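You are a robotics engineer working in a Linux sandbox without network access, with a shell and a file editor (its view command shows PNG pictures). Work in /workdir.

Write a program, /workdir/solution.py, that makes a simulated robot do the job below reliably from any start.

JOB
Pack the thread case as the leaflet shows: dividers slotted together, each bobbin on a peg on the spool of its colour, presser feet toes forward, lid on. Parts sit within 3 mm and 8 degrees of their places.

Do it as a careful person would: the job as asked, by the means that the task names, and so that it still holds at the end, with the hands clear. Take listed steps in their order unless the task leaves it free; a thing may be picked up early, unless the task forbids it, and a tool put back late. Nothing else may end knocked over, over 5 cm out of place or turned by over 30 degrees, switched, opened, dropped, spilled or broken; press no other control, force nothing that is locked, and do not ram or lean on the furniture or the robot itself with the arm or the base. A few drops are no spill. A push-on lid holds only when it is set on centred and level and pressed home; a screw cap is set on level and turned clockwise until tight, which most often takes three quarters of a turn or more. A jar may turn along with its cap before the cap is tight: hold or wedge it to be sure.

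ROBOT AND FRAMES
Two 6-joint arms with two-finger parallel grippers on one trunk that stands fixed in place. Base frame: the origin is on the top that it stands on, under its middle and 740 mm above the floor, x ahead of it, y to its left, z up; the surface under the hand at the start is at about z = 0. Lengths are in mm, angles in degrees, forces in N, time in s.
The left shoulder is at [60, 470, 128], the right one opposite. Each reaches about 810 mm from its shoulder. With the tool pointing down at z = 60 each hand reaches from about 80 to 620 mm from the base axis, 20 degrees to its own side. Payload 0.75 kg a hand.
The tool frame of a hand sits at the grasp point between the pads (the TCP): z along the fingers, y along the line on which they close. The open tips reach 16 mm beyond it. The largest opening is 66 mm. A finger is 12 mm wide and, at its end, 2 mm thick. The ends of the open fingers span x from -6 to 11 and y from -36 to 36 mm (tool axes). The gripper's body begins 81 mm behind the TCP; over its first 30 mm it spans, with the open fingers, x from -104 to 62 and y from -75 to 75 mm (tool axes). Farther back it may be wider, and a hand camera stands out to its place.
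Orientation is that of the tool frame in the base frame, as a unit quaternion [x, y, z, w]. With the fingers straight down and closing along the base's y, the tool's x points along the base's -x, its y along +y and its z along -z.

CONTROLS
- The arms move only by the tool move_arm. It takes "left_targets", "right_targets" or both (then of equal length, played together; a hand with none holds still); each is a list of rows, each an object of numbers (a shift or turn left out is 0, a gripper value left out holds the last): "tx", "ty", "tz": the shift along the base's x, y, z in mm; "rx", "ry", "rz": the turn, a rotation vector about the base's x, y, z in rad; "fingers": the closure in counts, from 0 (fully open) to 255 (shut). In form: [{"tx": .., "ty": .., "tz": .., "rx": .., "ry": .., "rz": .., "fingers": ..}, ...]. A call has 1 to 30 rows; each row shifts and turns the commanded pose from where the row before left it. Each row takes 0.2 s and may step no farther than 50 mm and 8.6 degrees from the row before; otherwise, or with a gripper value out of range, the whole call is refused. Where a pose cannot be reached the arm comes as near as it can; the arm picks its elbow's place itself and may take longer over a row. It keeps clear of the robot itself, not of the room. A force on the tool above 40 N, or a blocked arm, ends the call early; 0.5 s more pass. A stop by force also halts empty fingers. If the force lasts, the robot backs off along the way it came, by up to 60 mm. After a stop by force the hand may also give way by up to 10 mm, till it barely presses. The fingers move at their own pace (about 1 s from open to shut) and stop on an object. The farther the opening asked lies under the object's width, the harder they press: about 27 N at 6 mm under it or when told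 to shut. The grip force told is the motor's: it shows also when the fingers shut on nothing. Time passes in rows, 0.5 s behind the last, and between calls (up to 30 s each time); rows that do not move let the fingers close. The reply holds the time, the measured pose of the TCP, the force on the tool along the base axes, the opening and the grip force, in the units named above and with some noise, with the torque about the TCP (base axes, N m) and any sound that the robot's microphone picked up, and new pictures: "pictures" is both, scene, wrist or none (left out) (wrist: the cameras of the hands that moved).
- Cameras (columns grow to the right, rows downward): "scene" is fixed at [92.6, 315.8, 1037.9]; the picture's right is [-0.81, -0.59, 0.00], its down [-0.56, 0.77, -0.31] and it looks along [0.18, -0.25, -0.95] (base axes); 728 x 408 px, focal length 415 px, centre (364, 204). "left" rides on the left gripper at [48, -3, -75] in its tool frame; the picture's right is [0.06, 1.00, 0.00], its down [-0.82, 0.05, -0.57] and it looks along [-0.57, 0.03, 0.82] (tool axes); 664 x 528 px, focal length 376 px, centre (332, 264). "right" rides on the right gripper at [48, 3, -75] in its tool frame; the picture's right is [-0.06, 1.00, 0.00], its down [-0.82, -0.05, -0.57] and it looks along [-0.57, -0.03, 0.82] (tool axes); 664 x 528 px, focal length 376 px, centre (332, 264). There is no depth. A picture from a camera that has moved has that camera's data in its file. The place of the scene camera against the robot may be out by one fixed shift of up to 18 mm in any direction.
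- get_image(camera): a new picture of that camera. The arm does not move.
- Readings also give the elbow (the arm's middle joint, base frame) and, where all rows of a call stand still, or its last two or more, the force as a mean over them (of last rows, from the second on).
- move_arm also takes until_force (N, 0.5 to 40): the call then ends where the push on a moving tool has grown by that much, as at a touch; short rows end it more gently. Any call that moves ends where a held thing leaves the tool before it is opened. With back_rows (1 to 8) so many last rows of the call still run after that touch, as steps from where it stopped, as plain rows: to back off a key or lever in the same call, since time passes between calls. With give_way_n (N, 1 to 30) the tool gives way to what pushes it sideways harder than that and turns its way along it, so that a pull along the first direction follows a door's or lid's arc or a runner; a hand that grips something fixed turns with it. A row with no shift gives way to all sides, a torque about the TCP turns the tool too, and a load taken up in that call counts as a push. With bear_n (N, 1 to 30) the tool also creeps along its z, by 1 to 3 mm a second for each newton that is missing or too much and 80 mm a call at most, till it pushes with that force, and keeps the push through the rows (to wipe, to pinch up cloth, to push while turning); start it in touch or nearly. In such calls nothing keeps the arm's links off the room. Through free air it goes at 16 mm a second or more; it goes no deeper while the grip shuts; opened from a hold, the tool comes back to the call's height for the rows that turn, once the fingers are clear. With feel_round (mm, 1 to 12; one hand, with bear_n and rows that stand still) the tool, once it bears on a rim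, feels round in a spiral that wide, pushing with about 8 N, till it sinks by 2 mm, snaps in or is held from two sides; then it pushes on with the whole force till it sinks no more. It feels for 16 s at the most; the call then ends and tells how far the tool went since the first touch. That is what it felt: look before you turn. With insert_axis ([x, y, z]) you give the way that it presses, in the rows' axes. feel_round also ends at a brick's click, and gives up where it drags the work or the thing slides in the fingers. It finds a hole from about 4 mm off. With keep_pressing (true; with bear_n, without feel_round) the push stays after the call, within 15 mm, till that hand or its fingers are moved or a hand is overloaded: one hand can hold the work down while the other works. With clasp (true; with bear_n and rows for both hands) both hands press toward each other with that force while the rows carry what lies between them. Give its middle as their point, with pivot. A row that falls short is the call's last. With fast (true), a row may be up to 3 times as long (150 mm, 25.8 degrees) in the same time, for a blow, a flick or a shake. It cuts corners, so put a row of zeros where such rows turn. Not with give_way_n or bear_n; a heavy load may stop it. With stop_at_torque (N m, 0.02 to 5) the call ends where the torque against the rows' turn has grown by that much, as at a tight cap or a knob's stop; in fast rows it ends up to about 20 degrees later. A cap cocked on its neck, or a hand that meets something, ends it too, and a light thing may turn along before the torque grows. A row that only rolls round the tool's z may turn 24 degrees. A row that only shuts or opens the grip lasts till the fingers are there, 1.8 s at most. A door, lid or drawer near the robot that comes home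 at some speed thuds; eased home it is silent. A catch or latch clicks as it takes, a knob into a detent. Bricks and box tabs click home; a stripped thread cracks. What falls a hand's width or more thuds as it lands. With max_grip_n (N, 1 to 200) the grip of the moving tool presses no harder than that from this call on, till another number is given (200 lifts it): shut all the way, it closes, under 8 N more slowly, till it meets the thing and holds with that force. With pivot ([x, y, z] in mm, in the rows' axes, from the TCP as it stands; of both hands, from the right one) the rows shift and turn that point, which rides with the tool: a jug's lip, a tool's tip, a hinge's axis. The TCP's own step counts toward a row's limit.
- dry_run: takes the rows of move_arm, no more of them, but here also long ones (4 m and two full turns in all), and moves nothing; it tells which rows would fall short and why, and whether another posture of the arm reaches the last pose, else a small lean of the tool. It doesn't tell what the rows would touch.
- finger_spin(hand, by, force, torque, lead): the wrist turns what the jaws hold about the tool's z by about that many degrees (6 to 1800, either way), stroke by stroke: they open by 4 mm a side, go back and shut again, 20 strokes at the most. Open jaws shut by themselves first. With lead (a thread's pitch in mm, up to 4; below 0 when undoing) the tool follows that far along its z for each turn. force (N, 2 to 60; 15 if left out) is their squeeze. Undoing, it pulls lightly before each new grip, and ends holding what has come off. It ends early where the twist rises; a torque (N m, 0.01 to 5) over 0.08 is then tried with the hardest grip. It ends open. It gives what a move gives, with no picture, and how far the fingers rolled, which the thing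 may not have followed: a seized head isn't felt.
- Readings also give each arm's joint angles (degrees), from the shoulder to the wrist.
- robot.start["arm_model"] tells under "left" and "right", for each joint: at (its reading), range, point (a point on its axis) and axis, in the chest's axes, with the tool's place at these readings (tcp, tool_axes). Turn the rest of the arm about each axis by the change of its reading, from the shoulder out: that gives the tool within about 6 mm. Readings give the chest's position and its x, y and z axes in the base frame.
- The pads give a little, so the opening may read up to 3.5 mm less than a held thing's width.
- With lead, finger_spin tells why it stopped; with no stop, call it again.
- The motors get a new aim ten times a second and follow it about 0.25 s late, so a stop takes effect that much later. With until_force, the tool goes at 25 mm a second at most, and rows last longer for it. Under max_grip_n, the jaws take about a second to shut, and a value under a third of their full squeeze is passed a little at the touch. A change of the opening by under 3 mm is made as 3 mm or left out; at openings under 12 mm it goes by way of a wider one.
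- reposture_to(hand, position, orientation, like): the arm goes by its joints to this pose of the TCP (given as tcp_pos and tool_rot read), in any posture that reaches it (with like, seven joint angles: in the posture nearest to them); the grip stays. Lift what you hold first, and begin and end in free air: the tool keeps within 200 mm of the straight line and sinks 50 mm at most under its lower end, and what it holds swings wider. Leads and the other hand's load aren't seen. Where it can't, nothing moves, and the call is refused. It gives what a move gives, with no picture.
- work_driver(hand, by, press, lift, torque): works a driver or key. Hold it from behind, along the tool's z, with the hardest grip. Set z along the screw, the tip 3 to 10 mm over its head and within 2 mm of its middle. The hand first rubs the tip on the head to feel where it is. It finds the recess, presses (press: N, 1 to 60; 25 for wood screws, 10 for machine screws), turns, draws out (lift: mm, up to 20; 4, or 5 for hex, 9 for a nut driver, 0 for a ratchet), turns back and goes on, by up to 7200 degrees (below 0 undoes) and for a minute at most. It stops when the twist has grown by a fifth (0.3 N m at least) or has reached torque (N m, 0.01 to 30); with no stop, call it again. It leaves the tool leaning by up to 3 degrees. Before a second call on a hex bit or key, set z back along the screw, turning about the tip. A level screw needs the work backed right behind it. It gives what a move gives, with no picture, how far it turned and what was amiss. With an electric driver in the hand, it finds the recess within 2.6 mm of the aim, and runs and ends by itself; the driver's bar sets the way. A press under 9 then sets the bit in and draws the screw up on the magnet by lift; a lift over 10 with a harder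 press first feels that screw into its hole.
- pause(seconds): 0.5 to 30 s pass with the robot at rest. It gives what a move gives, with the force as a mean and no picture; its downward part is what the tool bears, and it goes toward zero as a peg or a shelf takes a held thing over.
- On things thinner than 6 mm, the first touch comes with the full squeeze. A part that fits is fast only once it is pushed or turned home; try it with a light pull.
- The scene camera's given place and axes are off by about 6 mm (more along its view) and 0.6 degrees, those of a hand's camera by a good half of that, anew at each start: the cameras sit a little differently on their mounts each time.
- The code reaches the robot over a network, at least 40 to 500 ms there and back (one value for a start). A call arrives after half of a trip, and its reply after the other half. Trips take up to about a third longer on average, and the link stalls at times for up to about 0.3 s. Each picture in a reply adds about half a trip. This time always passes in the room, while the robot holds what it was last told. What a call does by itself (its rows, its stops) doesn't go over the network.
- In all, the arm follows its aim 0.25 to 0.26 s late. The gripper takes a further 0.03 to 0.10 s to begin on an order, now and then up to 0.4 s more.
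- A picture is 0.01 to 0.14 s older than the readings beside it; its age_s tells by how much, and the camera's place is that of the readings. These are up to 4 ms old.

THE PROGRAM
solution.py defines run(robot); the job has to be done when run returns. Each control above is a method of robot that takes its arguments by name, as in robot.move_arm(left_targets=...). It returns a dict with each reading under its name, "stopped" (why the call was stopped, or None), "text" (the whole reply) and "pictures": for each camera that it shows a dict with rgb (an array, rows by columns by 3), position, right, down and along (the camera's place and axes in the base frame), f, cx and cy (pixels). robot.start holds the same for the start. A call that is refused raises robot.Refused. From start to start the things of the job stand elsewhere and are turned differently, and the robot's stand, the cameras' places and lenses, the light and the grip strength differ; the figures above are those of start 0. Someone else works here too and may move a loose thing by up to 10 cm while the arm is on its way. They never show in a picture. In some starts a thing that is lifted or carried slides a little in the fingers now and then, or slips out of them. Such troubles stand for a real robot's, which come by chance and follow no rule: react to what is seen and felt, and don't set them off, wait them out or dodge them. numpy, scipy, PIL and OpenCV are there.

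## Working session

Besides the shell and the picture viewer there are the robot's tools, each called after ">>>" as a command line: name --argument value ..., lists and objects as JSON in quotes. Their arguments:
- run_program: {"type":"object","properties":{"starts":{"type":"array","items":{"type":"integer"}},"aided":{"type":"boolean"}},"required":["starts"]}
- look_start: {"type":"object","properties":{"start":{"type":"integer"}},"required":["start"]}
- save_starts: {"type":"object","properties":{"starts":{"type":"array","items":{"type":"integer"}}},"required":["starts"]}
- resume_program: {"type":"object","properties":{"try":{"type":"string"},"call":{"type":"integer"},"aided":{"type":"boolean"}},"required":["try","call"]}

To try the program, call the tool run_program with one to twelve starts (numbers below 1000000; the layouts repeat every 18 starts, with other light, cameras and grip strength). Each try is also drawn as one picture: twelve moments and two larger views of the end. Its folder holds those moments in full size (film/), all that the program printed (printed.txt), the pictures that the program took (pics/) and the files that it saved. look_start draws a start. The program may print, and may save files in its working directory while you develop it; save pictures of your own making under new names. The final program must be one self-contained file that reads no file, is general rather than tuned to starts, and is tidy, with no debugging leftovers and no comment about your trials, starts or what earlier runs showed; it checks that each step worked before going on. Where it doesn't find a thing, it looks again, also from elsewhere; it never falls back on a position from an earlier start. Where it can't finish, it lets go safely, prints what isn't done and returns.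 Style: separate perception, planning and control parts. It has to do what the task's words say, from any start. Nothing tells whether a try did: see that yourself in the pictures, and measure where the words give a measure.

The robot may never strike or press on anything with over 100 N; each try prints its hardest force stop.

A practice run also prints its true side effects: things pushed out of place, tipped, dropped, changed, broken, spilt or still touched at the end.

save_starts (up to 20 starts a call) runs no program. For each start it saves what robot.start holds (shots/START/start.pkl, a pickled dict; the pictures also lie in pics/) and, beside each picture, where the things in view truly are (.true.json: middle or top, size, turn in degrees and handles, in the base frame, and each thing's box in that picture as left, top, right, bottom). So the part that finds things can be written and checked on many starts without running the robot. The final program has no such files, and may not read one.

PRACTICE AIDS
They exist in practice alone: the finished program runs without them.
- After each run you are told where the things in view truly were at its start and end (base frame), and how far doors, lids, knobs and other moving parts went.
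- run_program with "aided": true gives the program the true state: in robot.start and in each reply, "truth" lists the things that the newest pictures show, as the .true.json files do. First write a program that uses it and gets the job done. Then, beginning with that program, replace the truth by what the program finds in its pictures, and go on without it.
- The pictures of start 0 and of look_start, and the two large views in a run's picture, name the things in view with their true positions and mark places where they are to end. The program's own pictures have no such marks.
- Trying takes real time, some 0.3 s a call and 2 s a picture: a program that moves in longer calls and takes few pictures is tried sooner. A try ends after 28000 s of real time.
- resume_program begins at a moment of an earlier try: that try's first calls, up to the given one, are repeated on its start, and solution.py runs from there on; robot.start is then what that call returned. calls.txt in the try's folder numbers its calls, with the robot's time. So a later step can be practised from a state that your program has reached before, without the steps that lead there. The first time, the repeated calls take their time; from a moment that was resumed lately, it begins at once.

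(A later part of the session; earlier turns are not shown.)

View /workdir/v/prelid.png

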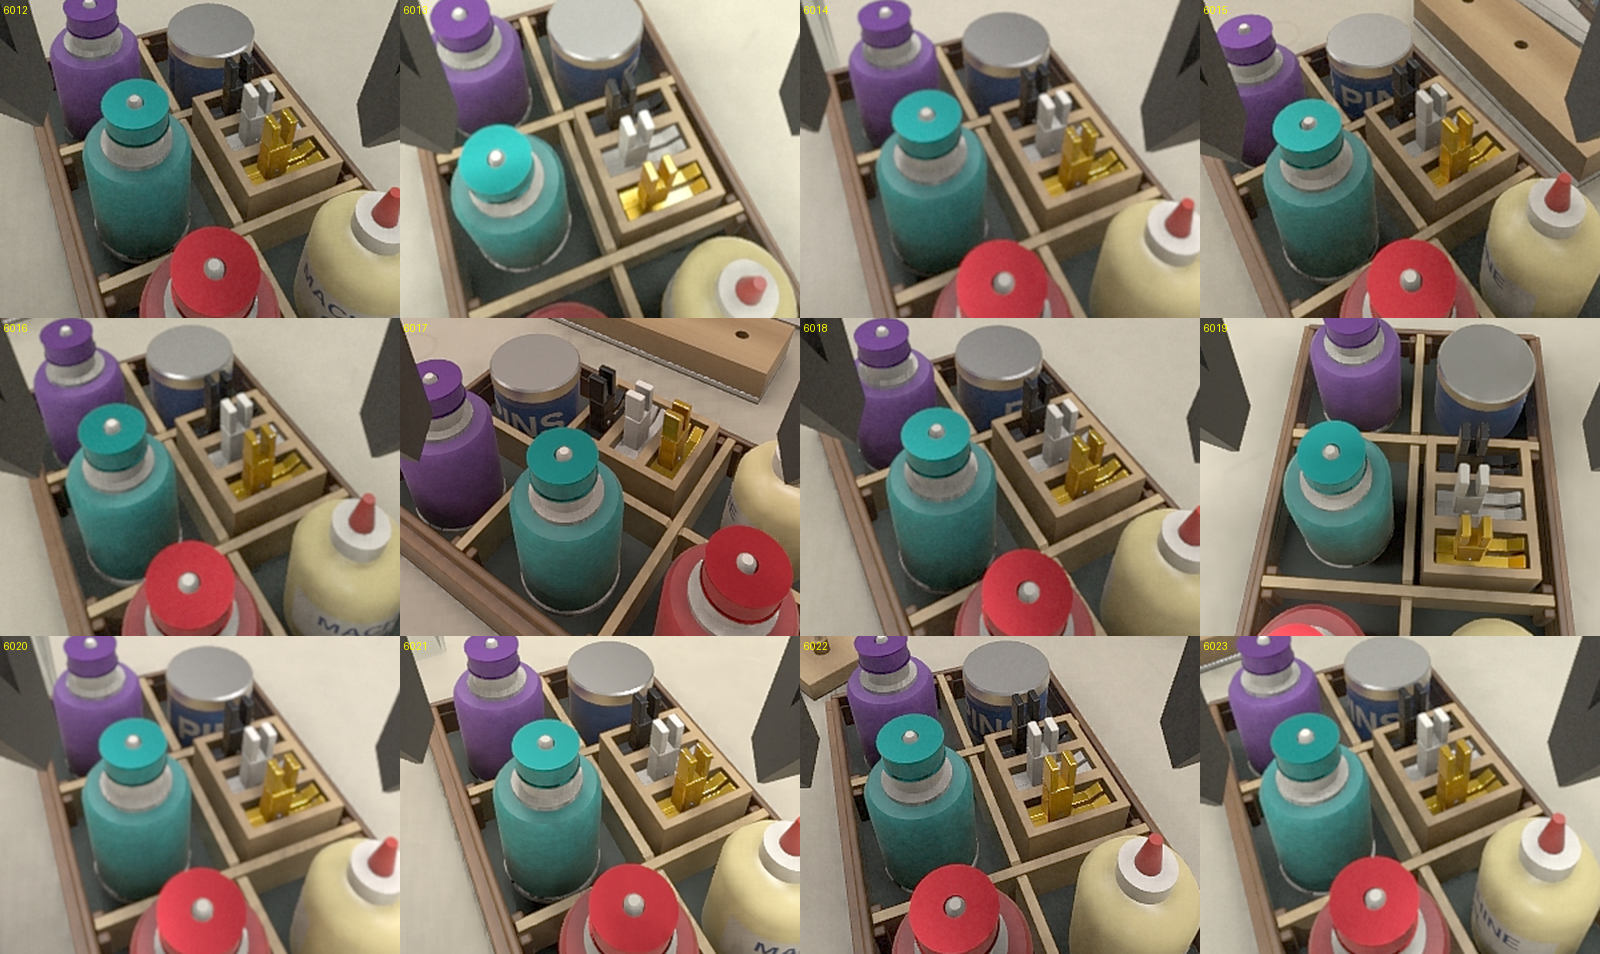

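```bash
cd /workdir; for d in runs/042_start*; do cmp solution.py $d/solution.py && echo "${d##*start}: $(tr '\n' '|' < $d/printed.txt)"; done; python -m py_compile solution.py && echo compiles; grep -nE "open\(|pickle|truth|\.save\(|imwrite" solution.py
```

```text
6012: the purple spool is not where it was|The thread case is packed.|
6013: the long divider does not go home|The thread case is packed.|
6014: the purple bobbin is not where it was|the foot block is not where it was|The thread case is packed.|
6015: the left arm stopped: stopped in row 5 (left hand): the held thing left the tool; the commanded pose is now the measured one|The thread case is packed.|
6016: the black foot does not go home|The thread case is packed.|
6017: The thread case is packed.|
6018: the gold foot does not go home|The thread case is packed.|
6019: the left arm stopped: stopped in row 5 (left hand): the held thing left the tool; the commanded pose is now the measured one|The thread case is packed.|
6020: the purple spool does not go home|the oil bottle is not where it was|The thread case is packed.|
6021: the left arm stopped: stopped in row 5 (left hand): the held thing left the tool; the commanded pose is now the measured one|the black foot does not go home|The thread case is packed.|
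6022: The thread case is packed.|
6023: the peg is not where it was|the peg is not where it was|the lid is not where it was|The thread case is packed.|
compiles
1981:    def open(self, gap):
2264:                hand.open(opening)
2343:        hand.open(opening)
2374:                    hand.open(max(hand.gap + 4, 13))
```

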